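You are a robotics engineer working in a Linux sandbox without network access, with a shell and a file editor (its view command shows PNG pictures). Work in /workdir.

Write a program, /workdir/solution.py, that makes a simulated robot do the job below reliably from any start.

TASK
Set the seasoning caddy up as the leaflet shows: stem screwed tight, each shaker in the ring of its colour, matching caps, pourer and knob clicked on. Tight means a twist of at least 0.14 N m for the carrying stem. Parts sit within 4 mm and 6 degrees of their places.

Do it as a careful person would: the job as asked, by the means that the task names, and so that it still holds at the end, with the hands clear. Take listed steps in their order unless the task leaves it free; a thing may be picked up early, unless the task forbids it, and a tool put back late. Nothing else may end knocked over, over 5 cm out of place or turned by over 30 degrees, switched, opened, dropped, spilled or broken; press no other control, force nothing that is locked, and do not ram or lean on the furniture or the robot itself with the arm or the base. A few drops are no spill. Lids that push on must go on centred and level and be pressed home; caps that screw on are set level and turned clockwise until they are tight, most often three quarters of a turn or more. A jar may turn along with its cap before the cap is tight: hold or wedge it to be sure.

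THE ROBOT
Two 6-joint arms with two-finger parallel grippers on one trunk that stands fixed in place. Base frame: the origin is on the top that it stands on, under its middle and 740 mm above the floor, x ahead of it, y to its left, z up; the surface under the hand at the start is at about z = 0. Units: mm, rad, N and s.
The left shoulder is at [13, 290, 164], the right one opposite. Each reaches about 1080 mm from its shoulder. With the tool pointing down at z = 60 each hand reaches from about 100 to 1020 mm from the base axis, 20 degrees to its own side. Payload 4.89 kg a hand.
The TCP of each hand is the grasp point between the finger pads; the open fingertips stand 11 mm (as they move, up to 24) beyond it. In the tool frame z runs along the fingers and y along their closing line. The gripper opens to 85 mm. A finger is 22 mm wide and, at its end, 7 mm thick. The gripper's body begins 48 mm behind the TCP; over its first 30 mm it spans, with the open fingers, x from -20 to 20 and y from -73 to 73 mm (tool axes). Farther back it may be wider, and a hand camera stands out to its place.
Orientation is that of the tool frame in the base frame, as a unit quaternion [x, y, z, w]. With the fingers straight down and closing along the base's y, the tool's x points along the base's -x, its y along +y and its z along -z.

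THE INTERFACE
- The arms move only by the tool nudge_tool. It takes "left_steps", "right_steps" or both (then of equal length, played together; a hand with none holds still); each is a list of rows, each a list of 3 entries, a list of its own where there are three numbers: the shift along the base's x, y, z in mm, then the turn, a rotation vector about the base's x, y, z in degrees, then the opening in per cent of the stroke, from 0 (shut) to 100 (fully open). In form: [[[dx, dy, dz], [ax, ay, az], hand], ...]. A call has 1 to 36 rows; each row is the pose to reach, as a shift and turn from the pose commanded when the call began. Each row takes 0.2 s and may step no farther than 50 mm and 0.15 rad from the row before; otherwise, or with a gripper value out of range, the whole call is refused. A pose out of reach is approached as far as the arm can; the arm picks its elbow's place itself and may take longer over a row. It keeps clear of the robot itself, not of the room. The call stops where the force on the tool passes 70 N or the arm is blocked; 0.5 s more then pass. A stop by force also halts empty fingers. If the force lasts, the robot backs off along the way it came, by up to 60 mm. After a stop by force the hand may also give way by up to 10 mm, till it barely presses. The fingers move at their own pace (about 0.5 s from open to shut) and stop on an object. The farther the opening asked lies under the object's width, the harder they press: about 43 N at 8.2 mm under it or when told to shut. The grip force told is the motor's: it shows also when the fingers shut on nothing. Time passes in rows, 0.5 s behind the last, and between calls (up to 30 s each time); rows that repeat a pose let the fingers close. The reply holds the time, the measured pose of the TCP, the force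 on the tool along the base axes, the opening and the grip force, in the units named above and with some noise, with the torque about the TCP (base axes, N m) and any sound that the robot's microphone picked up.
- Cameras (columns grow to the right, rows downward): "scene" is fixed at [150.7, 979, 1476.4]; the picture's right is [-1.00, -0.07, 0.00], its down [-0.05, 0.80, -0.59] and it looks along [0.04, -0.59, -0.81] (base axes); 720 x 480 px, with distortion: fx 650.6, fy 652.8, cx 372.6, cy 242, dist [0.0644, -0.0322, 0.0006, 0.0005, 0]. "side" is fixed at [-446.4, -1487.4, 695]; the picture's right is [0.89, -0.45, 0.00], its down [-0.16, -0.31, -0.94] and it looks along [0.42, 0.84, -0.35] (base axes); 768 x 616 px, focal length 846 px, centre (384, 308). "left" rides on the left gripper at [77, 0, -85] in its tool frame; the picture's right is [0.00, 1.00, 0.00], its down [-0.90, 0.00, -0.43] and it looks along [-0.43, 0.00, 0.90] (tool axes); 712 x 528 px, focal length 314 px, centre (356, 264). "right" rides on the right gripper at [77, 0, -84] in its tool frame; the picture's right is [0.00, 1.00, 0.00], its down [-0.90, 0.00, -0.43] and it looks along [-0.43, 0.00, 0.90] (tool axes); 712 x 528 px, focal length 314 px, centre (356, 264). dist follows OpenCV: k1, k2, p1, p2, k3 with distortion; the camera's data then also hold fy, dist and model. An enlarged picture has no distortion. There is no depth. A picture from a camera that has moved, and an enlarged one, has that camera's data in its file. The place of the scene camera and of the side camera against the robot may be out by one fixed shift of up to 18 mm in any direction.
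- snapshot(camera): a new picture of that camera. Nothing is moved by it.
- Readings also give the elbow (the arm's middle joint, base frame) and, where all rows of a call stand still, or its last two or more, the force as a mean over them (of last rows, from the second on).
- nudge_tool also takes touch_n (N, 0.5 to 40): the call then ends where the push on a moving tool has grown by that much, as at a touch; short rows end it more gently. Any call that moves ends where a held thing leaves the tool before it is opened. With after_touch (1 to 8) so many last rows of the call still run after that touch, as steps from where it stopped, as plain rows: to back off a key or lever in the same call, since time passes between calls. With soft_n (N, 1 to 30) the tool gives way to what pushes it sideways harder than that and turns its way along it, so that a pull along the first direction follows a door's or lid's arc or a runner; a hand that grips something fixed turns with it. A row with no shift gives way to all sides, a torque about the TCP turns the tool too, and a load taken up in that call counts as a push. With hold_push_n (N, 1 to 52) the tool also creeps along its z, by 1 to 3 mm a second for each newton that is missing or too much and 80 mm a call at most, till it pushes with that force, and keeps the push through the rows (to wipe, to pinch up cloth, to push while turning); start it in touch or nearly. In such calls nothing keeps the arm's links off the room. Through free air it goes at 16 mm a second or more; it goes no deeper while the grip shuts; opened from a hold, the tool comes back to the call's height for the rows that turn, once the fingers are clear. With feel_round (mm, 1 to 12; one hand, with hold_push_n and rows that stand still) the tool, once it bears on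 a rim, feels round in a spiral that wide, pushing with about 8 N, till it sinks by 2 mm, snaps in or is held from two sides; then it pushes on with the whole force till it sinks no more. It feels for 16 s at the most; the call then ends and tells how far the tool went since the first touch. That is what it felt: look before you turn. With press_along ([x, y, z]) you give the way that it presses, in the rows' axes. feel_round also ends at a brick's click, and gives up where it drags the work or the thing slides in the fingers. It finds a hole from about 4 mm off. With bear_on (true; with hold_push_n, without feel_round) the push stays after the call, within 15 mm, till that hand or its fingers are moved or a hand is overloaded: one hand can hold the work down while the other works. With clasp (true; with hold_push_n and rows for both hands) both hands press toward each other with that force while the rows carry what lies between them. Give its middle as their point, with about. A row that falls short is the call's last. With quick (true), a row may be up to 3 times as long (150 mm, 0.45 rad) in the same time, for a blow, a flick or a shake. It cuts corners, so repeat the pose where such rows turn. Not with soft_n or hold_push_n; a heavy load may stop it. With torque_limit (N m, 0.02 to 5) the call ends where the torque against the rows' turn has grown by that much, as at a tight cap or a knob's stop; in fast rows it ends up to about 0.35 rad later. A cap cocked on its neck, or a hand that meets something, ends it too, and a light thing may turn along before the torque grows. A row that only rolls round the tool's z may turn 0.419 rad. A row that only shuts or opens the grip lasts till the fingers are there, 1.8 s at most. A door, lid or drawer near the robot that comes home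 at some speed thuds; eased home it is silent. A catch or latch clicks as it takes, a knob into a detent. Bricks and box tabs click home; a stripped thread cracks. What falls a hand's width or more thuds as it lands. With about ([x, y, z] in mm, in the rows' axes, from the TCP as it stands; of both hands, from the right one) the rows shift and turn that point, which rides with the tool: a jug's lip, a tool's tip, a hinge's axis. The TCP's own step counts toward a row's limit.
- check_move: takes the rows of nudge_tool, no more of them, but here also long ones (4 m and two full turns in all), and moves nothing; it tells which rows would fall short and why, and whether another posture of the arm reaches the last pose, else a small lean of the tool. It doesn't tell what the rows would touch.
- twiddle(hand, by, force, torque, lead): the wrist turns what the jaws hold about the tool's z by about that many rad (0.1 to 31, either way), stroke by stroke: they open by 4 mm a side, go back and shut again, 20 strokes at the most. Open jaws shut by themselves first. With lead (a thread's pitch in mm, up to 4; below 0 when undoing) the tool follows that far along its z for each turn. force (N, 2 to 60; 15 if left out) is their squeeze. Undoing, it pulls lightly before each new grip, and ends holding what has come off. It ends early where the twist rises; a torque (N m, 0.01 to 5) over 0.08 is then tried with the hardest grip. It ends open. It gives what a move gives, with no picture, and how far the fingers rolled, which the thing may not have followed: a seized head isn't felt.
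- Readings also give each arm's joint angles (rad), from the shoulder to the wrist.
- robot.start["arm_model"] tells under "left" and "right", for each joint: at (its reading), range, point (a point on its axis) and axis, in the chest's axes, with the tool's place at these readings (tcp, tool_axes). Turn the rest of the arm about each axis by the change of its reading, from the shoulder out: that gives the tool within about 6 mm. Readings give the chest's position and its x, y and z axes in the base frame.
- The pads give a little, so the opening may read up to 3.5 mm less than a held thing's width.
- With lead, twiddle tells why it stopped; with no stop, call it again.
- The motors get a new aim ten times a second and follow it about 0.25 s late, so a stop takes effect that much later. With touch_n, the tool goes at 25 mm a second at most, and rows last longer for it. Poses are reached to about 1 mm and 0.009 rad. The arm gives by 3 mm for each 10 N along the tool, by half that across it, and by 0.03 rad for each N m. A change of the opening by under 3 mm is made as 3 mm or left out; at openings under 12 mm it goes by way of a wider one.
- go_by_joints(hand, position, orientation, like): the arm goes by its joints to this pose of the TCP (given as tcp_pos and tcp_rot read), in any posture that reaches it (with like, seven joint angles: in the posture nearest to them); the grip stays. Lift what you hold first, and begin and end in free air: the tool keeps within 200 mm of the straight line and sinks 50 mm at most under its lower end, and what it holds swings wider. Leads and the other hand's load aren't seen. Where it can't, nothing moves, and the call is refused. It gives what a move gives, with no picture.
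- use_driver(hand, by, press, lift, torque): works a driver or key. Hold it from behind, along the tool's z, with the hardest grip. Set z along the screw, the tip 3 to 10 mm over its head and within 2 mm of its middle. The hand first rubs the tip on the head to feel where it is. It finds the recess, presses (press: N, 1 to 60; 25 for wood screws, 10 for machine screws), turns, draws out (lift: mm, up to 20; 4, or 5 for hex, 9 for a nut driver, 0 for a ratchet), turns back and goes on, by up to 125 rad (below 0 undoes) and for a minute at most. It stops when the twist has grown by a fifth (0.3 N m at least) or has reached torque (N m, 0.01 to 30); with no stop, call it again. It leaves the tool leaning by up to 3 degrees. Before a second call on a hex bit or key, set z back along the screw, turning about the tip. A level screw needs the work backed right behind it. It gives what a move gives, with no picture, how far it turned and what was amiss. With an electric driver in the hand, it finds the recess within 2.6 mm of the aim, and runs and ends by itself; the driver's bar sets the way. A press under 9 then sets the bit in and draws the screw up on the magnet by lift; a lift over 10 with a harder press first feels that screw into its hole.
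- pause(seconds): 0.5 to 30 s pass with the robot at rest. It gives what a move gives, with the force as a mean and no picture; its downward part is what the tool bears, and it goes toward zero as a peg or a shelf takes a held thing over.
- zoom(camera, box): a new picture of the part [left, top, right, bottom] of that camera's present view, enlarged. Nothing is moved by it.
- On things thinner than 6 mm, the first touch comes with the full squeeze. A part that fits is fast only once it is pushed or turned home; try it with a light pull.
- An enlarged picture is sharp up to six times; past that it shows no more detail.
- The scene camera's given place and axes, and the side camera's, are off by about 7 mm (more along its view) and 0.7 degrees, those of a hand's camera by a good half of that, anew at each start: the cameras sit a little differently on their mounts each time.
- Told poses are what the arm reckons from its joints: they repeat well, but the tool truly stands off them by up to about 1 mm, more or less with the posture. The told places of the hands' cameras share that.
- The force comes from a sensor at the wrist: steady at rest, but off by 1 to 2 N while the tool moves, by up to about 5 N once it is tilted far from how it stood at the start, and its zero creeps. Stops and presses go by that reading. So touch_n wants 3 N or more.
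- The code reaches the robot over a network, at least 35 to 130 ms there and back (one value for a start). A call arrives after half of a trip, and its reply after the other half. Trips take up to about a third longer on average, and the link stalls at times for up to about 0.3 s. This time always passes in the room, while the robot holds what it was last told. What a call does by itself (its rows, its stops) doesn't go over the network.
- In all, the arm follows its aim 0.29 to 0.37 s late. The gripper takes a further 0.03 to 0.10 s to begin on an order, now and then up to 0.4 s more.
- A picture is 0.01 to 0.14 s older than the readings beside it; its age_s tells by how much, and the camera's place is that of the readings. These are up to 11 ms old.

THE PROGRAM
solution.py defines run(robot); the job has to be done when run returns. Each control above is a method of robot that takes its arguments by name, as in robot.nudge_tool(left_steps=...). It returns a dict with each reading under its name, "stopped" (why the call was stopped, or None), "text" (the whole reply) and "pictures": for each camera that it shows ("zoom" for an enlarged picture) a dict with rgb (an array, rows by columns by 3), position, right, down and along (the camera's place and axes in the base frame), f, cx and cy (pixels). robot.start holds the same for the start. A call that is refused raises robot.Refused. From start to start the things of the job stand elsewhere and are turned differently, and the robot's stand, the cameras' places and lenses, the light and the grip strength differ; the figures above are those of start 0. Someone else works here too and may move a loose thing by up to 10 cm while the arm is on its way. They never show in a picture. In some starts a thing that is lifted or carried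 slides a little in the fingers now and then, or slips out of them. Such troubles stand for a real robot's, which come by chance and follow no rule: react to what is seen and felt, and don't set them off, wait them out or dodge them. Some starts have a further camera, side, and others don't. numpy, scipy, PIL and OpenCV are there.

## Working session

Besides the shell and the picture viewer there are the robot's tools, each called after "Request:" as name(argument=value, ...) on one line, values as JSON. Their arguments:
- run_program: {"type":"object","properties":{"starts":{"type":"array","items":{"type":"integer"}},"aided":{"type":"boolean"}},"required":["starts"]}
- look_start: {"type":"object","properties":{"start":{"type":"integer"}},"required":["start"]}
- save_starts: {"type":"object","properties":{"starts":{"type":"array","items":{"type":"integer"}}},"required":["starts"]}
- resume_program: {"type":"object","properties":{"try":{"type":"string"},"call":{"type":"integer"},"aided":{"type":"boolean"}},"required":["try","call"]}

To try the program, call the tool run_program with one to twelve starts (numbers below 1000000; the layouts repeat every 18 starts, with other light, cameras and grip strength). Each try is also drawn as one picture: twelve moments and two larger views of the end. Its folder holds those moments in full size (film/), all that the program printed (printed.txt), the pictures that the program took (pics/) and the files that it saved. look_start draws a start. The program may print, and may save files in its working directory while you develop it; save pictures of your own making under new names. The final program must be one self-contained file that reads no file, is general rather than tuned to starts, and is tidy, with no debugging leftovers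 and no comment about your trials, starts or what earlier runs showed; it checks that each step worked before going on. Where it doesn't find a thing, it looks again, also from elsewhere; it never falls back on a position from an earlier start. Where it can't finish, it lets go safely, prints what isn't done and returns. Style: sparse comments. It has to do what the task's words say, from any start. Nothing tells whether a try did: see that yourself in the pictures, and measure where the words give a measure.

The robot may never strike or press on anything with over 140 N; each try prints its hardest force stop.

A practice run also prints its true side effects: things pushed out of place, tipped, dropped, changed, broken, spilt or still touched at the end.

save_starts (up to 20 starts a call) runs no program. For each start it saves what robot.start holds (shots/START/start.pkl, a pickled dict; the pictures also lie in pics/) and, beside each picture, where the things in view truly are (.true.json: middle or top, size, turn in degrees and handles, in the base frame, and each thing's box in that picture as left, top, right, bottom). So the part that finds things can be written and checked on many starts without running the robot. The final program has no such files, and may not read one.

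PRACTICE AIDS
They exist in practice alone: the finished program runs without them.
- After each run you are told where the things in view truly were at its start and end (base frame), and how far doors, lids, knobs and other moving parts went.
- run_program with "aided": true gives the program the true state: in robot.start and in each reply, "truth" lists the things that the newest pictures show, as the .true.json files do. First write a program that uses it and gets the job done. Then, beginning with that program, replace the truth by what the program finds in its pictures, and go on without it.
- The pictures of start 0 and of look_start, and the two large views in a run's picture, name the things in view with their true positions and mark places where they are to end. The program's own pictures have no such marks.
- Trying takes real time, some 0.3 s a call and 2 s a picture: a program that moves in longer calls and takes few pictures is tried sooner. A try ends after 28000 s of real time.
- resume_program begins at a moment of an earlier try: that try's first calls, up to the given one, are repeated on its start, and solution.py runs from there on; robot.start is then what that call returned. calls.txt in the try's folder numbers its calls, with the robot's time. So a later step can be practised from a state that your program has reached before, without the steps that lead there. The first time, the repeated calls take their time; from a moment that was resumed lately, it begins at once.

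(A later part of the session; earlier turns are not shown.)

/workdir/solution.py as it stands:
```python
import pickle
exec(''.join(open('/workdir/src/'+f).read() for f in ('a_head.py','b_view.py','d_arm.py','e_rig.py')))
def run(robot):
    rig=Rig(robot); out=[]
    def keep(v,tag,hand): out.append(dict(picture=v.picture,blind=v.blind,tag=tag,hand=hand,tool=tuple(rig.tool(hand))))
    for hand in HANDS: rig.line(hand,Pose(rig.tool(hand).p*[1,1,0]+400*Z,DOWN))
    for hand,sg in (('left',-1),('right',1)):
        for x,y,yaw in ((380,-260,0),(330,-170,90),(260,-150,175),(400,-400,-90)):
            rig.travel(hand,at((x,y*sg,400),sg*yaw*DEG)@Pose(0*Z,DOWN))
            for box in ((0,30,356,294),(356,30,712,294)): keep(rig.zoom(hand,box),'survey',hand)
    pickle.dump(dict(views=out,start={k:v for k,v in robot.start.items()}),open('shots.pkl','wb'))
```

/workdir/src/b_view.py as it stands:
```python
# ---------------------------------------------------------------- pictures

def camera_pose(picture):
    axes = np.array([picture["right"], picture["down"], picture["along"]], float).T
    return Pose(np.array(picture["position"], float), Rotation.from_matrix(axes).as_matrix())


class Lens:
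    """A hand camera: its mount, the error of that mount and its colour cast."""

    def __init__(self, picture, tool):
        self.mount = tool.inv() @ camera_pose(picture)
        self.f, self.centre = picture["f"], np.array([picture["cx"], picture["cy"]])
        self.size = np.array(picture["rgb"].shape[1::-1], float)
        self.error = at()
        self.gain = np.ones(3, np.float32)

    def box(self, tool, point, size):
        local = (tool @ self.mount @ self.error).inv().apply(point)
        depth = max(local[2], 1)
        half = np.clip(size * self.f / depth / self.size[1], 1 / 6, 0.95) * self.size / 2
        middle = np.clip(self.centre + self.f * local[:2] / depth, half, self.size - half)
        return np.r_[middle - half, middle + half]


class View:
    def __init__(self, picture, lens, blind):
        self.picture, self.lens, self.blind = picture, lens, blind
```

View /workdir/tmp/a.png

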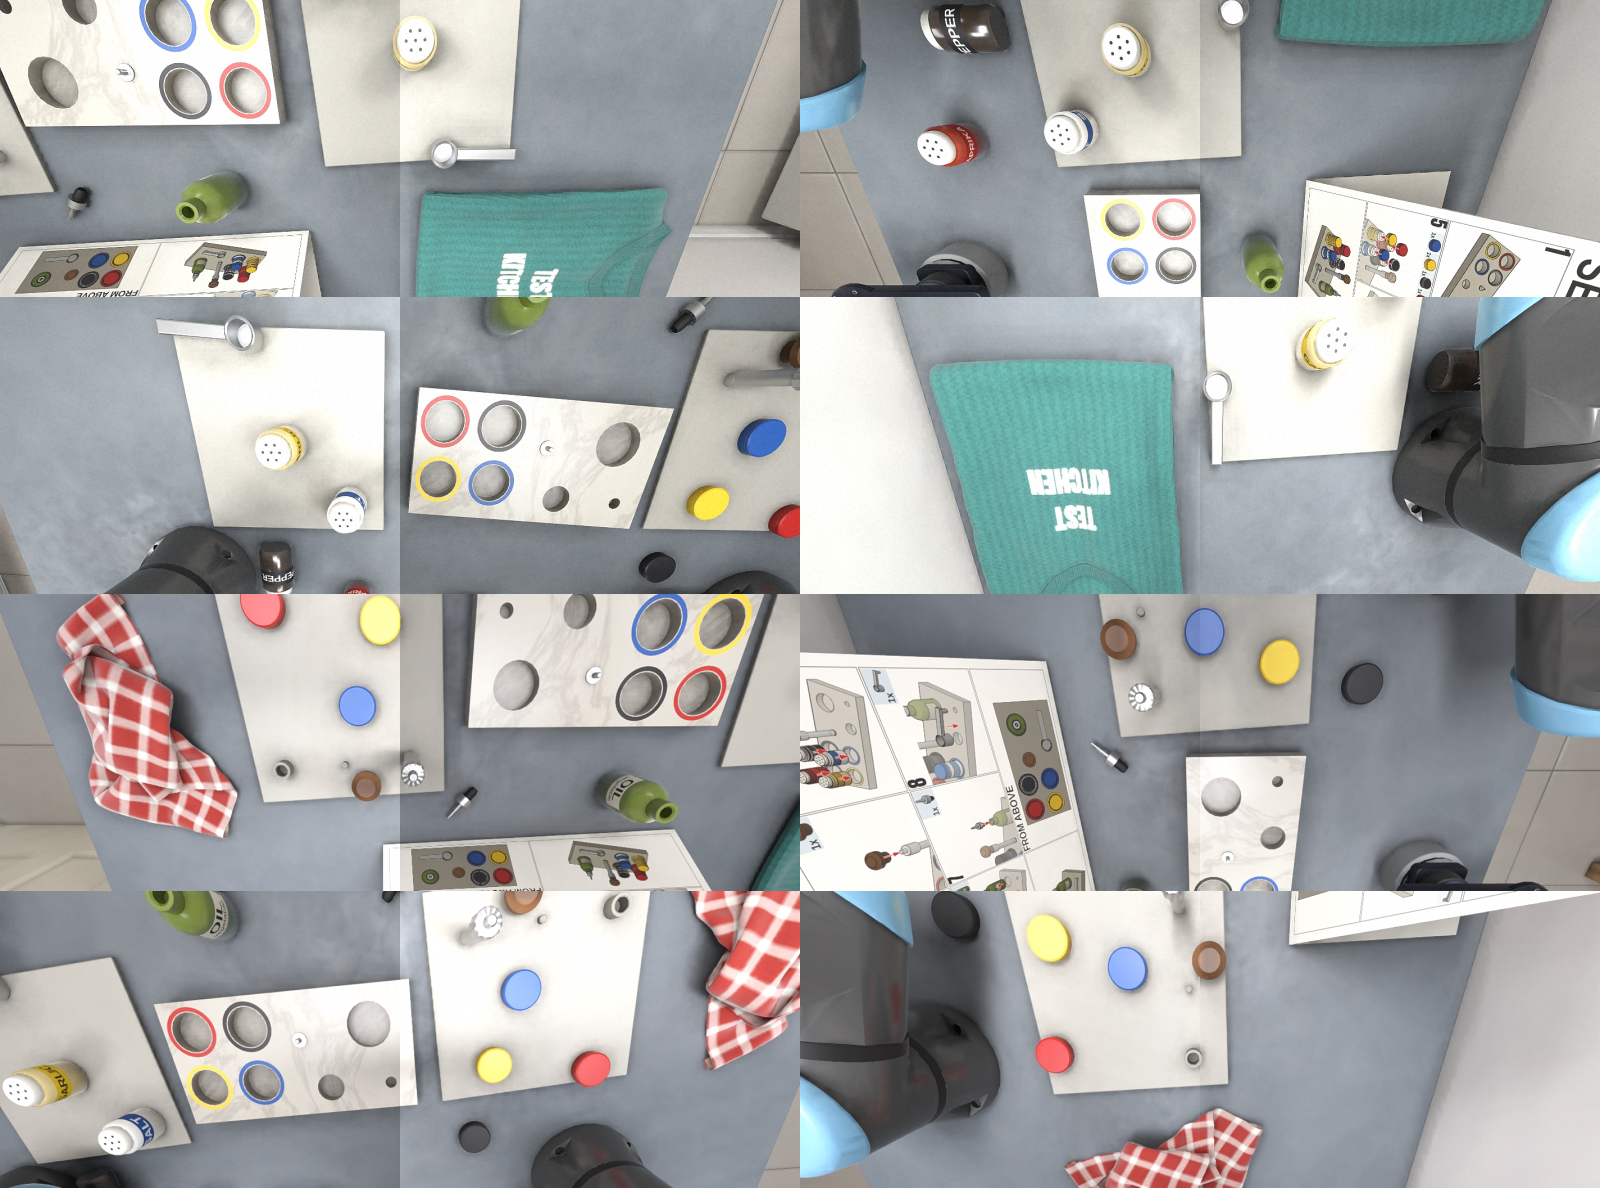

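```bash
cd /workdir; ls; wc -l src/*.py tmp/*.py devlib.py solution.py
```

```text
__pycache__
devlib.py
pics
runs
shots
solution.py
src
start0
tmp
   84 src/a_head.py
   30 src/b_view.py
  116 src/d_arm.py
  186 src/e_rig.py
   28 tmp/chk_arm.py
   22 tmp/grip.py
   23 tmp/m0.py
   45 tmp/mblock.py
   14 tmp/mont.py
   74 tmp/mprof.py
   31 tmp/ortho.py
   26 tmp/tri.py
   19 tmp/truth.py
   36 devlib.py
   11 solution.py
  745 total
```

```bash
cd /workdir; cat src/a_head.py src/b_view.py src/d_arm.py
```

```text
"""Sets the seasoning caddy up in the leaflet's order: stem, knob, shakers, caps, cruet, pourer, scoop.

Parts are found by fitting their outlines to hand-camera pictures. A part that lies on its side
is passed to the other hand, which takes it by its top. Units: mm, rad, N.
"""
import itertools
from collections import namedtuple
from functools import cached_property

import cv2
import numpy as np
from scipy.optimize import least_squares
from scipy.spatial import cKDTree
from scipy.spatial.distance import cdist
from scipy.spatial.transform import Rotation

HANDS = ("left", "right")
OTHER = {"left": "right", "right": "left"}
X, Y, Z = np.eye(3)
DOWN = np.diag([-1.0, 1.0, -1.0])
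DEG = np.pi / 180


class Trouble(Exception):
    """A step did not work and has to be tried again."""


class Pose(namedtuple("Pose", "p R")):
    def __matmul__(self, other):
        return Pose(self.R @ other.p + self.p, self.R @ other.R)

    def inv(self):
        return Pose(-self.R.T @ self.p, self.R.T)

    def apply(self, points):
        return np.asarray(points, float) @ self.R.T + self.p

    def shifted(self, by):
        return Pose(self.p + by, self.R)

    @property
    def axis(self):
        return self.R[:, 2]


def turn(vector):
    return cv2.Rodrigues(np.asarray(vector, float))[0]


def turn_vector(R):
    return Rotation.from_matrix(R).as_rotvec()


def at(point=(0, 0, 0), yaw=0.0):
    return Pose(np.array(point, float), turn(Z * yaw))


def unit(v):
    return v / np.maximum(np.linalg.norm(v, axis=-1, keepdims=True), 1e-9)


def angle(a, b):
    return np.arctan2(np.linalg.norm(np.cross(a, b)), a @ b)


def swing(a, b):
    """The shortest turn that takes direction a to direction b."""
    return turn(unit(np.cross(a, b)) * angle(a, b))


def row_of(a, b, step):
    a, b = np.array(a, float), np.array(b, float)
    return np.linspace(a, b, int(np.ceil(np.linalg.norm(b - a) / step)) + 1)


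def grid(*spans, step):
    lines = [np.linspace(lo, hi, int(np.ceil((hi - lo) / step)) + 1) for lo, hi in spans]
    return np.stack(np.meshgrid(*lines, indexing="ij"), -1).reshape(-1, len(spans))


def between(a, b, share):
    return Pose(a.p + share * (b.p - a.p), turn(share * turn_vector(b.R @ a.R.T)) @ a.R)


# ---------------------------------------------------------------- pictures

def camera_pose(picture):
    axes = np.array([picture["right"], picture["down"], picture["along"]], float).T
    return Pose(np.array(picture["position"], float), Rotation.from_matrix(axes).as_matrix())


class Lens:
    """A hand camera: its mount, the error of that mount and its colour cast."""

    def __init__(self, picture, tool):
        self.mount = tool.inv() @ camera_pose(picture)
        self.f, self.centre = picture["f"], np.array([picture["cx"], picture["cy"]])
        self.size = np.array(picture["rgb"].shape[1::-1], float)
        self.error = at()
        self.gain = np.ones(3, np.float32)

    def box(self, tool, point, size):
        local = (tool @ self.mount @ self.error).inv().apply(point)
        depth = max(local[2], 1)
        half = np.clip(size * self.f / depth / self.size[1], 1 / 6, 0.95) * self.size / 2
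        middle = np.clip(self.centre + self.f * local[:2] / depth, half, self.size - half)
        return np.r_[middle - half, middle + half]


class View:
    def __init__(self, picture, lens, blind):
        self.picture, self.lens, self.blind = picture, lens, blind


# ---------------------------------------------------------------- the robot's shape

STROKE = 85.0
UPPER_ARM, FOREARM, WRIST, TOOL, SIDESTEP = 425.0, 392.0, 100.0, 242.0, 134.0
CAMERA_AT = np.array([77.0, 0.0, -85.0])
CAMERA_AXES = np.array([[0, 1, 0], [-0.902, 0, -0.431], [-0.431, 0, 0.902]]).T


def tip(opening):
    """How far the fingertips stand beyond the TCP; they swing on links."""
    return np.sqrt(57.0 ** 2 - (opening / 2 - 5) ** 2) - 32.3


def balls(points, radius):
    points = np.atleast_2d(np.array(points, float))
    return np.c_[points, np.full(len(points), radius)]


def gripper_balls(opening):
    """The gripper in the tool frame, as rows of centre and radius."""
    y, z = opening / 2, tip(opening)
    knuckle = np.array([0, y + 7.7, z - 45.6])
    joint = np.array([0, 56 + 7 * min(1, opening / 45), -64 - 0.28 * opening])
    finger = [balls(grid((-7.5, 7.5), (y + 3.5, y + 3.5), (z - 34, z - 3.5), step=5.1), 3.7),
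              balls(grid((-4, 4), (y + 10, y + 10), (z - 40, z - 10), step=8), 4.2)]
    for x in (-8, 8):
        outer = knuckle + [x, 17.5, -6]
        finger += [balls(row_of(outer, joint + x * X, 10), 7.5), balls(knuckle + [x, 8, -2], 7.5),
                   balls(row_of(knuckle + x * X, [1.6 * x, 12.7, -78], 12), 7.5)]
    finger = np.vstack(finger + [balls([0, 45, -80], 14)])
    body = [balls(grid((0, 0), (-12, 12), (-64, -64), step=12), 17),
            balls(grid((0, 0), (-24, 24), (-84, -84), step=24), 21),
            balls(grid((-18, 18), (-18, 18), (-113, -113), step=18), 16),
            balls([[0, 0, -132], [0, 0, -155]], 41), balls([[81, 0, -99]], 22), balls([[53, 0, -116]], 13),
            balls([[-42, 0, -92], [-42, 0, -112]], 19)]
    return np.vstack([finger, finger * [1, -1, 1, 1]] + body)


def moved(pose, some):
    return np.c_[pose.apply(some[:, :3]), some[:, 3]]


def gap(a, b):
    return (cdist(a[:, :3], b[:, :3]) - a[:, 3:] - b[:, 3]).min()


MAST = np.vstack([balls(grid((-20, 15), (-18, 18), (20, 60), step=20), 32),
                  balls(grid((-100, 45), (-10, 10), (108, 108), step=20), 26),
                  balls(row_of((-10, 0, 110), (-170, 0, 790), 30), 35), balls((-140, 0, 910), 110)])


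class Arm:
    """Kinematics of one arm in its elbow-up posture; the left arm mirrors the right one."""

    def __init__(self, start, hand):
        model = start["arm_model"][hand]
        self.mirror = np.array([1.0, -1.0 if hand == "left" else 1.0, 1.0])
        self.origin = np.array(start["chest position"]) + model["point"][0]
        self.limits = np.delete(np.array(model["range"]), 2, 0) + [0.04, -0.04]
        self.limits[4] = 0.3, np.pi - 0.3
        foot = self.origin * [1, 1, 0]
        self.column = np.vstack([balls(foot, 78), balls(row_of(foot + 45 * Z, foot + 185 * Z, 28), 63)])

    def frames(self, q):
        heading = turn(Z * q[0])
        ahead, side = heading[:, 0], heading[:, 1]
        elbow = UPPER_ARM * (np.sin(q[1]) * ahead + np.cos(q[1]) * Z)
        wrist = elbow + FOREARM * (np.sin(q[1] + q[2]) * ahead + np.cos(q[1] + q[2]) * Z)
        pitched = heading @ turn(Y * (q[1] + q[2] - q[3]))
        R = pitched @ turn(X * (np.pi / 2 - q[4])) @ DOWN @ turn(Z * q[5])
        return side, elbow, wrist, pitched[:, 0], R

    def pose(self, q):
        side, _, wrist, link, R = self.frames(q)
        p = wrist + SIDESTEP * side + WRIST * link + TOOL * R[:, 2]
        return Pose(self.origin + p * self.mirror, R * np.outer(self.mirror, self.mirror))

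    def joints(self, pose, strict=True):
        """Joint angles for a tool pose, or None where it is out of reach."""
        R = pose.R * np.outer(self.mirror, self.mirror)
        w = (pose.p - self.origin) * self.mirror - TOOL * R[:, 2]
        out = np.hypot(w[0], w[1])
        if out < SIDESTEP + (12 if strict else 0):
            return None
        pan = np.arctan2(w[1], w[0]) - np.arcsin(SIDESTEP / out)
        R = turn(-Z * pan) @ R
        lean, pitch = np.arcsin(np.clip(-R[1, 2], -1, 1)), np.arctan2(-R[0, 2], -R[2, 2])
        spin = (turn(Y * pitch) @ turn(-X * lean) @ DOWN).T @ R
        x, z = np.sqrt(out ** 2 - SIDESTEP ** 2) - WRIST * np.cos(pitch), w[2] + WRIST * np.sin(pitch)
        bend = (x * x + z * z - UPPER_ARM ** 2 - FOREARM ** 2) / (2 * UPPER_ARM * FOREARM)
        if strict and abs(bend) > 0.96:
            return None
        bend = np.arccos(np.clip(bend, -1, 1))
        lift = np.arctan2(x, z) - np.arctan2(FOREARM * np.sin(bend), UPPER_ARM + FOREARM * np.cos(bend))
        q = np.array([pan, lift, bend, lift + bend - pitch, lean + np.pi / 2, np.arctan2(spin[1, 0], spin[0, 0])])
        inside = np.all((q >= self.limits[:, 0]) & (q <= self.limits[:, 1]))
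        return q if inside or not strict else None

    def links(self, q):
        """Balls round the upper arm, the forearm and the wrist."""
        side, elbow, wrist, link, R = self.frames(q)
        centre = wrist + SIDESTEP * side + WRIST * link

        def chain(a, b, count, radius):
            return balls(self.origin + np.linspace(a, b, count) * self.mirror, radius)

        upper = [chain(60 * side, 150 * side, 4, 63), chain(138 * side, 138 * side + 0.2 * elbow, 3, 63),
                 chain(138 * side + 0.28 * elbow, 138 * side + 0.8 * elbow, 8, 48),
                 chain(elbow, elbow + 150 * side, 5, 64)]
        fore = [chain(elbow + 7 * side, wrist + 7 * side, 13, 44)]
        hand = [chain(wrist - 12 * side, wrist + SIDESTEP * side, 6, 43),
                chain(centre - 122 * link, centre, 5, 43),
                chain(centre - 22 * R[:, 2], centre + 62 * R[:, 2], 4, 42)]
        return np.vstack(upper), np.vstack(fore), np.vstack(hand)
```

```bash
cd /workdir; cat src/e_rig.py; cat solution.py
```

```text
# ---------------------------------------------------------------- moving and looking

WALL_X = 725.0
PARKS = [(pan, lift) for lift in (-0.25, -0.6) for pan in (-0.35, -0.9, 0.15, -1.5, -2.1, -2.6, 0.7)]


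class Rig:
    """Both arms, with what they hold and what stands round them."""

    def __init__(self, robot):
        self.robot, self.reading = robot, robot.start
        self.arms = {hand: Arm(robot.start, hand) for hand in HANDS}
        self.lenses = {hand: Lens(robot.start["pictures"][hand], self.tool(hand)) for hand in HANDS}
        self.asked = dict.fromkeys(HANDS, STROKE)
        self.load = {hand: np.zeros((0, 4)) for hand in HANDS}
        self.room = cKDTree([[1e4, 0, 0]])
        self.rng = np.random.default_rng(0)

    def tool(self, hand):
        return Pose(np.array(self.reading[hand + "_tcp_pos"], float),
                    Rotation.from_quat(self.reading[hand + "_tcp_rot"]).as_matrix())

    def joints(self, hand):
        return np.delete(self.reading[hand + "_joint angles"], 2)

    def width(self, hand):
        return self.reading[hand + "_width"]

    def hand_balls(self, hand):
        return np.vstack([gripper_balls(self.width(hand)), self.load[hand]])

    def body(self, hand, q=None, held=None):
        arm = self.arms[hand]
        q = self.joints(hand) if q is None else q
        held = self.hand_balls(hand) if held is None else held
        return np.vstack([arm.column, *arm.links(q), moved(arm.pose(q), held)])

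    def room_gap(self, some):
        free = self.room.query(some[:, :3], distance_upper_bound=some[:, 3].max() + 40)[0]
        return (np.minimum(free, np.minimum(some[:, 2], WALL_X - some[:, 0])) - some[:, 3]).min()

    def clearance(self, hand, q, held, other):
        """The least room round an arm at joints q; `held` rides on its tool, `other` is the other arm."""
        arm = self.arms[hand]
        upper, fore, wrist = arm.links(q)
        end = moved(arm.pose(q), held)
        links = np.vstack([upper, fore, wrist])
        robot = min(gap(np.vstack([end, links]), np.vstack([other, MAST])), gap(end, fore),
                    gap(np.vstack([end, wrist]), np.vstack([arm.column, upper])), gap(fore, arm.column))
        return min(self.room_gap(end), self.room_gap(links) - 5, robot - 6)

    def route(self, hand, start, goal, held, other, tries=0):
        """Joint angles along a clear way from start to goal, or None."""
        arm = self.arms[hand]
        ends = [self.clearance(hand, q, held, other) for q in (start, goal)]
        points = [arm.pose(q).p for q in (start, goal)]

        def leg(a, b):
            return np.linspace(a, b, int(np.abs((b - a) * [9, 9, 7, 4, 4, 2]).max() * 3) + 2)

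        def clear(a, b):
            for q in self.rng.permutation(leg(a, b)):
                here = arm.pose(q).p
                need = min([18.0] + [c - 1 + 0.1 * np.linalg.norm(here - p) for c, p in zip(ends, points)])
                if self.clearance(hand, q, held, other) < need:
                    return False
            return True

        def exits(q):
            pose = arm.pose(q)
            away = unit((pose.p - arm.origin) * [1, 1, 0])
            shifts = [60 * Z, 130 * Z, 80 * Z + 90 * away, 80 * Z - 90 * X, 240 * Z, 240 * Z + 120 * away]
            found = (arm.joints(pose.shifted(shift)) for shift in shifts)
            return [q] + [v for v in found if v is not None and abs(v[5] - q[5]) < 1 and clear(q, v)]

        if clear(start, goal):
            return leg(start, goal)
        pairs = sorted(itertools.product(enumerate(exits(start)), enumerate(exits(goal))),
                       key=lambda pair: pair[0][0] + pair[1][0])
        ways = [[a, b] for (_, a), (_, b) in pairs]
        for a, b in ways[:] * (tries // len(ways)):
            via = (a + b) / 2 + self.rng.normal([0, -0.2, -0.2, 0, 0, 0], [0.4, 0.3, 0.3, 0.5, 0.3, 0.6])
            ways.append([a, np.clip(via, *arm.limits.T), b])
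        for way in ways:
            if all(clear(a, b) for a, b in zip(way, way[1:])):
                stops = [start, *way, goal]
                return np.vstack([leg(a, b) for a, b in zip(stops, stops[1:])])
        return None

    def parks(self, hand):
        """Postures in which an idle arm can wait, the present one first."""
        now = self.joints(hand)
        spots = [np.array([pan, lift, 1.5 - lift, 1.5, np.pi / 2, now[5]]) for pan, lift in PARKS]
        return [now] + sorted(spots, key=lambda q: np.abs(q - now)[:2].sum())

    def call(self, control, **arguments):
        self.reading = getattr(self.robot, control)(**arguments)
        return self.reading

    def send(self, hand, poses, **options):
        origin = self.tool(hand)
        grip = float(np.clip(100 * self.asked[hand] / STROKE, 0, 100))
        rows = [[(pose.p - origin.p).tolist(), np.degrees(turn_vector(pose.R @ origin.R.T)).tolist(), grip]
                for pose in poses]
        reply = self.call("nudge_tool", **{hand + "_steps": rows}, **options)
        if len(self.load[hand]) and self.width(hand) < self.asked[hand] + 3:
            raise Trouble("it slipped out of the fingers")
        return reply

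    def follow(self, hand, path, pace=45.0, **options):
        """Moves through a list of close poses, at about `pace` mm a row."""
        steps = [max(np.linalg.norm(b.p - a.p) / pace, np.linalg.norm(turn_vector(b.R @ a.R.T)) / 0.135)
                 for a, b in zip(path, path[1:])]
        marks = np.r_[0, np.cumsum(steps)]
        rows = []
        for mark in np.linspace(0, marks[-1], int(marks[-1]) + 2)[1:]:
            i = min(np.searchsorted(marks, mark, "right") - 1, len(steps) - 1)
            rows.append(between(path[i], path[i + 1], (mark - marks[i]) / max(steps[i], 1e-9)))
        while rows:
            origin = self.tool(hand)
            far = [np.linalg.norm(turn_vector(pose.R @ origin.R.T)) > 2.9 for pose in rows[:34]]
            count = far.index(True) if any(far) else len(far)
            reply = self.send(hand, rows[:count] + [rows[count - 1]], **options)
            rows = rows[count:]
            if reply["stopped"] or np.linalg.norm(self.tool(hand).p - (rows[0] if rows else path[-1]).p) > 60:
                break
        return reply

    def line(self, hand, goal, **options):
        return self.follow(hand, [self.tool(hand), goal], **options)

    def arrive(self, hand, goal, reply):
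        if reply["stopped"] or np.linalg.norm(self.tool(hand).p - goal.p) > 8:
            raise Trouble(f"the {hand} arm did not arrive: {reply['stopped']}")

    def drive(self, hand, way):
        path = [self.tool(hand)] + [self.arms[hand].pose(q) for q in way[1:]]
        self.arrive(hand, path[-1], self.follow(hand, path))

    def travel(self, hand, goal, then=(), alone=False):
        """Goes round obstacles to a pose. The other arm first makes room, also for the poses in `then`."""
        idle, held = OTHER[hand], self.hand_balls(hand)
        stops = [self.arms[hand].joints(pose) for pose in (goal, *then)]
        if stops[0] is None:
            raise Trouble("out of reach")
        stops = [q for q in stops if q is not None]
        column = self.arms[idle].column
        needs = [min(self.clearance(hand, q, held, column), 20) for q in stops]
        options = []
        for rank, park in enumerate(self.parks(idle)[:1 if alone else None]):
            other = self.body(idle, park)
            loss = max(need - self.clearance(hand, q, held, other) for q, need in zip(stops, needs))
            options.append((max(loss, 0) + 0.1 * rank, rank, park, other))
        options = [o for o in sorted(options, key=lambda o: o[0]) if o[0] < 20 or alone]
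        for tries, (_, rank, park, other) in itertools.product((0, 150), options[:5]):
            aside = self.route(idle, self.joints(idle), park, self.hand_balls(idle), self.body(hand),
                               tries) if rank else []
            way = None if aside is None else self.route(hand, self.joints(hand), stops[0], held, other, tries)
            if way is not None:
                if rank:
                    self.drive(idle, aside)
                self.drive(hand, way)
                return
        raise Trouble("no clear way")

    def settle(self, hand, goal):
        for _ in range(3):
            here = self.tool(hand)
            if np.linalg.norm(here.p - goal.p) < 0.35 and np.linalg.norm(turn_vector(here.R @ goal.R.T)) < 0.004:
                return
            self.arrive(hand, goal, self.line(hand, goal))

    def grip(self, hand, opening):
        self.asked[hand] = max(opening, 0)
        self.send(hand, [self.tool(hand)] * 2)

    def zoom(self, hand, box):
        picture = self.robot.zoom(camera=hand, box=[int(round(v)) for v in box])["pictures"]["zoom"]
        blind = np.vstack([self.body(h, held=gripper_balls(self.width(h))) for h in HANDS] + [MAST])
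        return View(picture, self.lenses[hand], blind)

    def look(self, hand, point, size):
        """An enlarged picture of a region `size` mm across."""
        return self.zoom(hand, self.lenses[hand].box(self.tool(hand), point, size))


import pickle
exec(''.join(open('/workdir/src/'+f).read() for f in ('a_head.py','b_view.py','d_arm.py','e_rig.py')))
def run(robot):
    rig=Rig(robot); out=[]
    def keep(v,tag,hand): out.append(dict(picture=v.picture,blind=v.blind,tag=tag,hand=hand,tool=tuple(rig.tool(hand))))
    for hand in HANDS: rig.line(hand,Pose(rig.tool(hand).p*[1,1,0]+400*Z,DOWN))
    for hand,sg in (('left',-1),('right',1)):
        for x,y,yaw in ((380,-260,0),(330,-170,90),(260,-150,175),(400,-400,-90)):
            rig.travel(hand,at((x,y*sg,400),sg*yaw*DEG)@Pose(0*Z,DOWN))
            for box in ((0,30,356,294),(356,30,712,294)): keep(rig.zoom(hand,box),'survey',hand)
    pickle.dump(dict(views=out,start={k:v for k,v in robot.start.items()}),open('shots.pkl','wb'))
```

```bash
cd /workdir; cat tmp/truth.py tmp/m0.py tmp/mblock.py tmp/mprof.py devlib.py tmp/mont.py; ls runs; nproc; free -m; python -c "import numpy,scipy,cv2;print(numpy.__version__,scipy.__version__,cv2.__version__)"; python --version
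```

```text
import json,glob
def truth(s):
    T={}
    for f in sorted(glob.glob(f'/workdir/shots/{s}/pics/*.true.json')):
        for t in json.load(open(f))['things']:
            T[t['name']]=t
    return T
if __name__=='__main__':
  TT=[truth(s) for s in range(18)]
  names=sorted({n for T in TT for n in T})
  for n in names:
    print('==',n)
    out=[]
    for s,T in enumerate(TT):
        if n in T:
            t=T[n]
            if 'yaw' in t: out.append(f"{s}:{','.join(str(int(x)) for x in t['centre'])} y{int(t['yaw'])}"+(f" t{t['tilt']}" if t['tilt'] else ''))
            else: out.append(f"{s}:{t}")
    print(' | '.join(out))
# offline measuring tools
import numpy as np, cv2, pickle
from scipy.spatial.transform import Rotation as Rot
from scipy.optimize import least_squares
def cam(z,c):
    R=np.array([z['right'],z['down'],z['along']]).T
    return z['position']+R@c[:3], R@Rot.from_rotvec(c[3:]*1e-3).as_matrix()
def pr(z,c,X):
    o,R=cam(z,c); Y=(X-o)@R
    return Y[...,:2]/Y[...,2:]*z['f']+[z['cx'],z['cy']]
def edges(z,u,n,rng):
    if 'img' not in z: z['img']=cv2.GaussianBlur(z['rgb'].astype(np.float32),(0,0),0.8)
    s=np.arange(-rng-1,rng+1.01,.5); t=np.stack([-n[:,1],n[:,0]],1); acc=0
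    for k in (-1.5,0,1.5):
        q=(u[:,None]+s[None,:,None]*n[:,None]+k*t[:,None]-0.5).astype(np.float32)
        acc=acc+cv2.remap(z['img'],q[...,0],q[...,1],cv2.INTER_LINEAR,borderMode=cv2.BORDER_REPLICATE)/3
    g=np.linalg.norm(acc[:,2:]-acc[:,:-2],axis=2); s=s[1:-1]
    pk=(g[:,1:-1]>=g[:,2:])&(g[:,1:-1]>g[:,:-2])
    w=np.sqrt(g[:,1:-1])*pk*np.exp(-.5*(s[1:-1]/(rng*.6))**2); i=w.argmax(1)+1; r=np.arange(len(u))
    a,b,c=g[r,i-1],g[r,i],g[r,i+1]; off=s[i]+.5*.5*(a-c)/np.minimum(a-2*b+c,-1e-6)
    H,W=z['rgb'].shape[:2]
    ok=(w.max(1)>0)&(b>3)&(u[:,0]>3)&(u[:,1]>3)&(u[:,0]<W-3)&(u[:,1]<H-3)
    return off,ok
import sys; sys.path.insert(0,'/workdir/tmp')
from m0 import *
from truth import truth
s=int(sys.argv[1]); S=[z for z in pickle.load(open(f'/workdir/runs/004_start{s}/shots.pkl','rb')) if z['tag'] in('block','stud')]
T=truth(s)['caddy block']
names=['red','black','yellow','blue','cruet','cup','foot','washer']
C0=np.array([[-116,40,29],[-48,40,29],[-116,-28,29],[-48,-28,29],[98,30,26],[40,-42,17],[118,-42,7],[12,20,9]],float)
a=np.linspace(0,2*np.pi,48,endpoint=False)
def model(x):
    C=x[18:42].reshape(8,3); P=[];Tn=[]
    for c in C:
        P.append(np.c_[c[0]+c[2]*np.cos(a),c[1]+c[2]*np.sin(a),0*a]); Tn.append(np.c_[-np.sin(a),np.cos(a),0*a])
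    t=np.linspace(-.95,.95,40)
    for sg in (-1,1):
        P+= [np.c_[150*t,0*t+sg*75,0*t],np.c_[0*t+150*sg,75*t,0*t]]; Tn+=[np.tile([1.,0,0],(40,1)),np.tile([0,1.,0],(40,1))]
    return np.vstack(P),np.vstack(Tn)
def world(x,hand):
    P,Tn=model(x); b=(x[12:15]+(x[42:45] if hand=="right" else 0))*[1,1,0]+[0,0,30]; R=Rot.from_euler('xyz',x[15:18],degrees=True)
    return R.apply(P)+b,R.apply(Tn)
x=np.r_[np.zeros(12),T['centre'][:2],44,0,0,T['yaw'],C0.ravel(),0,0,0]
cc=lambda x,z: x[:6] if z['hand']=='left' else x[6:12]
for it,mm in enumerate((9,7,5,4,3,2,1.5,1,.8,.8)):
    obs=[]
    for z in S:
        X,Tn=world(x,z['hand']); u=pr(z,cc(x,z),X); t=pr(z,cc(x,z),X+Tn)-u; t/=np.linalg.norm(t,axis=1)[:,None]; n=np.c_[-t[:,1],t[:,0]]
        sc=z['f']/np.linalg.norm(X.mean(0)-z['position']); off,ok=edges(z,u,n,max(2,mm*sc))
        obs.append((z,ok,(u+off[:,None]*n)[ok],n[ok],sc))
    if it<7: x[18:42]=C0.ravel()
    def res(x):
        if it<7: x=x.copy(); x[18:42]=C0.ravel()
        W={h:world(x,h)[0] for h in('left','right')}
        return np.concatenate([((pr(z,cc(x,z),W[z['hand']][ok])-q)*n).sum(1)/sc for z,ok,q,n,sc in obs]+[(x[18:42]-C0.ravel())*(1 if it<0 else .01),[30*(x[14]-44),30*x[44]]])
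    x=least_squares(res,x,loss='cauchy',f_scale=mm/4,max_nfev=8).x
    r=res(x); print(mm,np.median(abs(r)).round(3),end=' | ')
np.set_printoptions(precision=2,suppress=True,linewidth=150)
print('\ncal',x[:6],x[6:12],'pose',x[12:18],T['centre'],T['yaw'],'right off',x[42:])
for n,c in zip(names,x[18:42].reshape(8,3)): print(n,c,end='; ')
print()
k=0
out=[]
for z,ok,q,n,sc in obs:
    X=world(x,z['hand'])[0][ok]; r=((pr(z,cc(x,z),X)-q)*n).sum(1)/sc; g=abs(r)<.6
    if g.sum()>20: out.append(np.linalg.lstsq(n[g],r[g],rcond=None)[0])
print('per view shift',np.round(out,2).tolist())
pickle.dump(x,open(f'/workdir/tmp/cal{s}.pkl','wb'))
import sys,json,glob; sys.path.insert(0,'/workdir/tmp')
from m0 import *
from truth import truth
from PIL import Image
np.set_printoptions(precision=1,suppress=True,linewidth=170)
YY=-31
PROF={'blue cap':[(0,22),(14.5,22),(16,20.5)],
'garlic shaker':[(0,20),(2,22),(30,22),(48,22),(59,22),(62,19),(62,18),(71,18),(74,16)],
'oil cruet':[(0,23),(2,25),(76,25),(86,21),(94,12),(110,12),(110,8.5)],
'wooden knob':[(0,12),(12,12),(12,13),(19,19),(27,19),(34,12)],
'carrying stem':[(0,8),(88,8),(88,12),(110,12),(112,10),(112,5),(122,5),(124,3.5)],
'oil pourer':[(0,4.5),(5,6.5),(17,6.5),(17,10.5),(28,10.5),(29,9.5),(29,4),(54,2)],
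'measuring scoop':[(0,14.5),(1.5,16),(31,16),(32,15),(32,13)]}
def contour(P,eye,step=2.5):
    rho=np.hypot(*eye[:2]); az=np.arctan2(eye[1],eye[0]); I=[];  # rows: i, t, phi, kind
    for i,(z,r) in enumerate(P):
        for a in np.linspace(0,2*np.pi,max(12,int(6.28*r/step)),endpoint=False): I.append((i,i,0,a))
    for i in range(len(P)-1):
        (z0,r0),(z1,r1)=P[i],P[i+1]
        if z1-z0<2.5: continue
        k=(r1-r0)/(z1-z0); c=(r0+k*(eye[2]-z0))/rho
        if abs(c)<1:
            for sg in(-1,1):
                for t in (np.arange(int((z1-z0)/step)+1)+.5)/(int((z1-z0)/step)+1): I.append((i,i+1,t,az+sg*np.arccos(c)))
    I=np.array(I); X,T=pts(P,I)
    v=eye-X; v/=np.linalg.norm(v,axis=1)[:,None]; Y=X[:,None]+np.geomspace(.7,130,30)[None,:,None]*v[:,None]
    P=np.array(P); zz=np.maximum.accumulate(P[:,0])+np.arange(len(P))*1e-4
    ins=np.hypot(Y[...,0],Y[...,1])<np.interp(Y[...,2],zz,P[:,1],left=0,right=0)-.2
    return I[~ins.any(1)]
def pts(P,I):
    P=np.array(P,float); i,j,t,a=I[:,0].astype(int),I[:,1].astype(int),I[:,2],I[:,3]
    q=P[i]*(1-t[:,None])+P[j]*t[:,None]; X=np.c_[q[:,1]*np.cos(a),q[:,1]*np.sin(a),q[:,0]]
    d=P[j]-P[i]; T=np.where((i==j)[:,None],np.c_[-np.sin(a),np.cos(a),0*a],np.c_[d[:,1]*np.cos(a),d[:,1]*np.sin(a),d[:,0]])
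    return X,T/np.linalg.norm(T,axis=1)[:,None]
def groups(name):
    G=[]
    for s in (17,5):
        x=pickle.load(open(f'/workdir/tmp/cal{s}.pkl','rb'))
        V=[dict(z,c=x[:6] if z['hand']=='left' else x[6:12]) for z in pickle.load(open(f'/workdir/runs/004_start{s}/shots.pkl','rb')) if z['tag']==name]
        G.append((V,truth(s)[name]))
    return G
FL={50:np.radians(29.5),51:np.radians(-11+YY)}
def pose0(name,t):
    H=PROF[name][-1][0]; y=np.radians(t['yaw']); c=np.array(t['centre'])
    if name=='measuring scoop': return np.r_[c-[35*np.cos(y),35*np.sin(y),16],0,0,0]
    if t['tilt']>45:
        R=Rot.from_euler("z",np.radians(20.5 if t["yaw"]==50 else 62)+FL[t["yaw"]])*Rot.from_euler("x",t["tilt"],degrees=True); return np.r_[c-R.apply([0,0,H/2]),R.as_rotvec()]
    return np.r_[c-[0,0,H/2],0,0,0]
tiles=[]
for name in sys.argv[1:]:
    G=groups(name); P0=np.array(PROF[name],float); n=P0.size
    x=np.r_[P0.ravel(),np.concatenate([pose0(name,t) for V,t in G])]; x0=x.copy()
    for it,mm in enumerate((3,2,2,1.5,1.5,1.2,1,.8,.6)):
        obs=[]; P=x[:n].reshape(-1,2)
        for g,(V,t) in enumerate(G):
            b=x[n+6*g:n+6*g+6]; R=Rot.from_rotvec(b[3:])
            for z in V:
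                I=contour(P,R.inv().apply(cam(z,z['c'])[0]-b[:3])); X,T=pts(P,I); X=R.apply(X)+b[:3]; T=R.apply(T)
                u=pr(z,z['c'],X); tt=pr(z,z['c'],X+.1*T)-u; tt/=np.linalg.norm(tt,axis=1)[:,None]; nn=np.c_[-tt[:,1],tt[:,0]]
                sc=z['f']/np.linalg.norm(X.mean(0)-z['position']); off,ok=edges(z,u,nn,max(2,mm*sc))
                obs.append((g,z,I[ok],(u+off[:,None]*nn)[ok],nn[ok],sc,u))
        def res(x):
            P=x[:n].reshape(-1,2); o=[]
            for g,z,I,q,nn,sc,u in obs:
                b=x[n+6*g:n+6*g+6]; o.append(((pr(z,z['c'],Rot.from_rotvec(b[3:]).apply(pts(P,I)[0])+b[:3])-q)*nn).sum(1)/sc)
            d=(x-x0); return np.concatenate(o+[np.tile(d[:n],4)*(3 if it<2 else .1),d[n:]*np.tile([.01,.01,.3,1,1,1],2),np.tile([30*d[n-2]],9)])
        x=least_squares(res,x,loss='cauchy',f_scale=mm/4,max_nfev=8).x
    print(name,np.round(x[:n].reshape(-1,2),1).tolist()); print('   ',(x-x0)[n:]*np.tile([1,1,1,57,57,57],2))
    for k in (0,3):
        g,z,I,q,nn,sc,u=obs[k]; im=cv2.resize(z['rgb'],None,fx=1,fy=1)
        for a in u: cv2.circle(im,(int(a[0]*4-2),int(a[1]*4-2)),4,(255,0,255),-1,cv2.LINE_AA,2)
        c=u.mean(0).astype(int); x1=int(np.clip(c[0]-200,0,312)); tiles.append(im[14:514,x1:x1+400])
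while len(tiles)%4: tiles.append(tiles[0]*0)
Image.fromarray(np.vstack([np.hstack(tiles[i:i+4]) for i in range(0,len(tiles),4)])).save('/workdir/tmp/a.png')
import numpy as np, time
from scipy.spatial.transform import Rotation as Rot
D = Rot.from_quat([0,1,0,0])
def proj(pic,P):
    P=np.asarray(P,float)-pic['position']
    z=P@pic['along']; x=P@pic['right']/z; y=P@pic['down']/z
    if 'dist' in pic:
        k1,k2,p1,p2,k3=pic['dist']; r2=x*x+y*y; s=1+k1*r2+k2*r2*r2+k3*r2**3
        x,y=x*s+2*p1*x*y+p2*(r2+2*x*x), y*s+p1*(r2+2*y*y)+2*p2*x*y
    return np.stack([pic['f']*x+pic['cx'],pic.get('fy',pic['f'])*y+pic['cy']],-1)
class Dev:
    def __init__(s,robot): s.robot=robot; s.r=robot.start
    def go(s,hand,p,R,w=100,**kw):
        r=s.r
        p0 = np.array(r[hand+'_tcp_pos']); R0 = Rot.from_quat(r[hand+'_tcp_rot'])
        d = np.array(p)-p0; rv = (R*R0.inv()).as_rotvec()
        n = int(max(np.linalg.norm(d)/45, np.linalg.norm(rv)/0.14))+1
        rows = [[list(d*k/n), list(np.degrees(rv*k/n)), w] for k in range(1,n+1)]
        rows += [rows[-1]]*2
        t=time.time(); t0=r['time']
        s.r = s.robot.nudge_tool(**{hand+'_steps': rows},**kw)
        print('go',hand,np.round(p),'real %.1f sim %.1f'%(time.time()-t,s.r['time']-t0), s.r['stopped'], s.r[hand+'_tcp_pos'], s.r[hand+'_joint angles'])
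        return s.r
    def zoom_at(s,cam,pic,P,mm):
        u=proj(pic,P); d=(np.array(P)-pic['position'])@pic['along']; h=mm*pic['f']/d/2
        H,W=pic['rgb'].shape[:2]
        box=[u[0]-h*W/H,u[1]-h,u[0]+h*W/H,u[1]+h]
        box=[int(np.clip(b,0,m)) for b,m in zip(box,(W,H,W,H))]
        t=time.time()
        try: z=s.robot.zoom(camera=cam,box=box)
        except s.robot.Refused as e: print('refused',e); return
        print('zoom',cam,P,box,'real %.1f'%(time.time()-t))
        return z['pictures']['zoom']
    def snap(s,cam):
        t=time.time()
        z=s.robot.snapshot(camera=cam); print('snap real %.1f'%(time.time()-t), [k for k in z if k!='pictures']); return z['pictures'][cam]
import sys
from PIL import Image, ImageDraw
def mont(files,out,cols=3,w=480):
    ims=[Image.open(f).convert('RGB') for f in files]
    h=max(int(im.height*w/im.width) for im in ims)
    rows=(len(ims)+cols-1)//cols
    W=Image.new('RGB',(w*cols,h*rows))
    for i,(im,f) in enumerate(zip(ims,files)):
        im=im.resize((w,int(im.height*w/im.width)),Image.LANCZOS)
        ImageDraw.Draw(im).text((3,3),'/'.join(f.split('/')[-3:]).replace('/pics',''),fill=(255,0,255))
        W.paste(im,((i%cols)*w,(i//cols)*h))
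    W.save(out)
if __name__=='__main__':
    mont(sys.argv[4:],sys.argv[1],int(sys.argv[2]),int(sys.argv[3]))
002_start0
003_start0
003_start12
003_start4
003_start8
004_start17
004_start5
005_start3
006_start18
006_start19
006_start20
006_start21
006_start22
006_start23
006_start24
006_start25
006_start26
2
               total        used        free      shared  buff/cache   available
Mem:            3984         355        3190          13         661        3628
Swap:              0           0           0
2.3.5 1.16.1 4.12.0
Python 3.13.15
```

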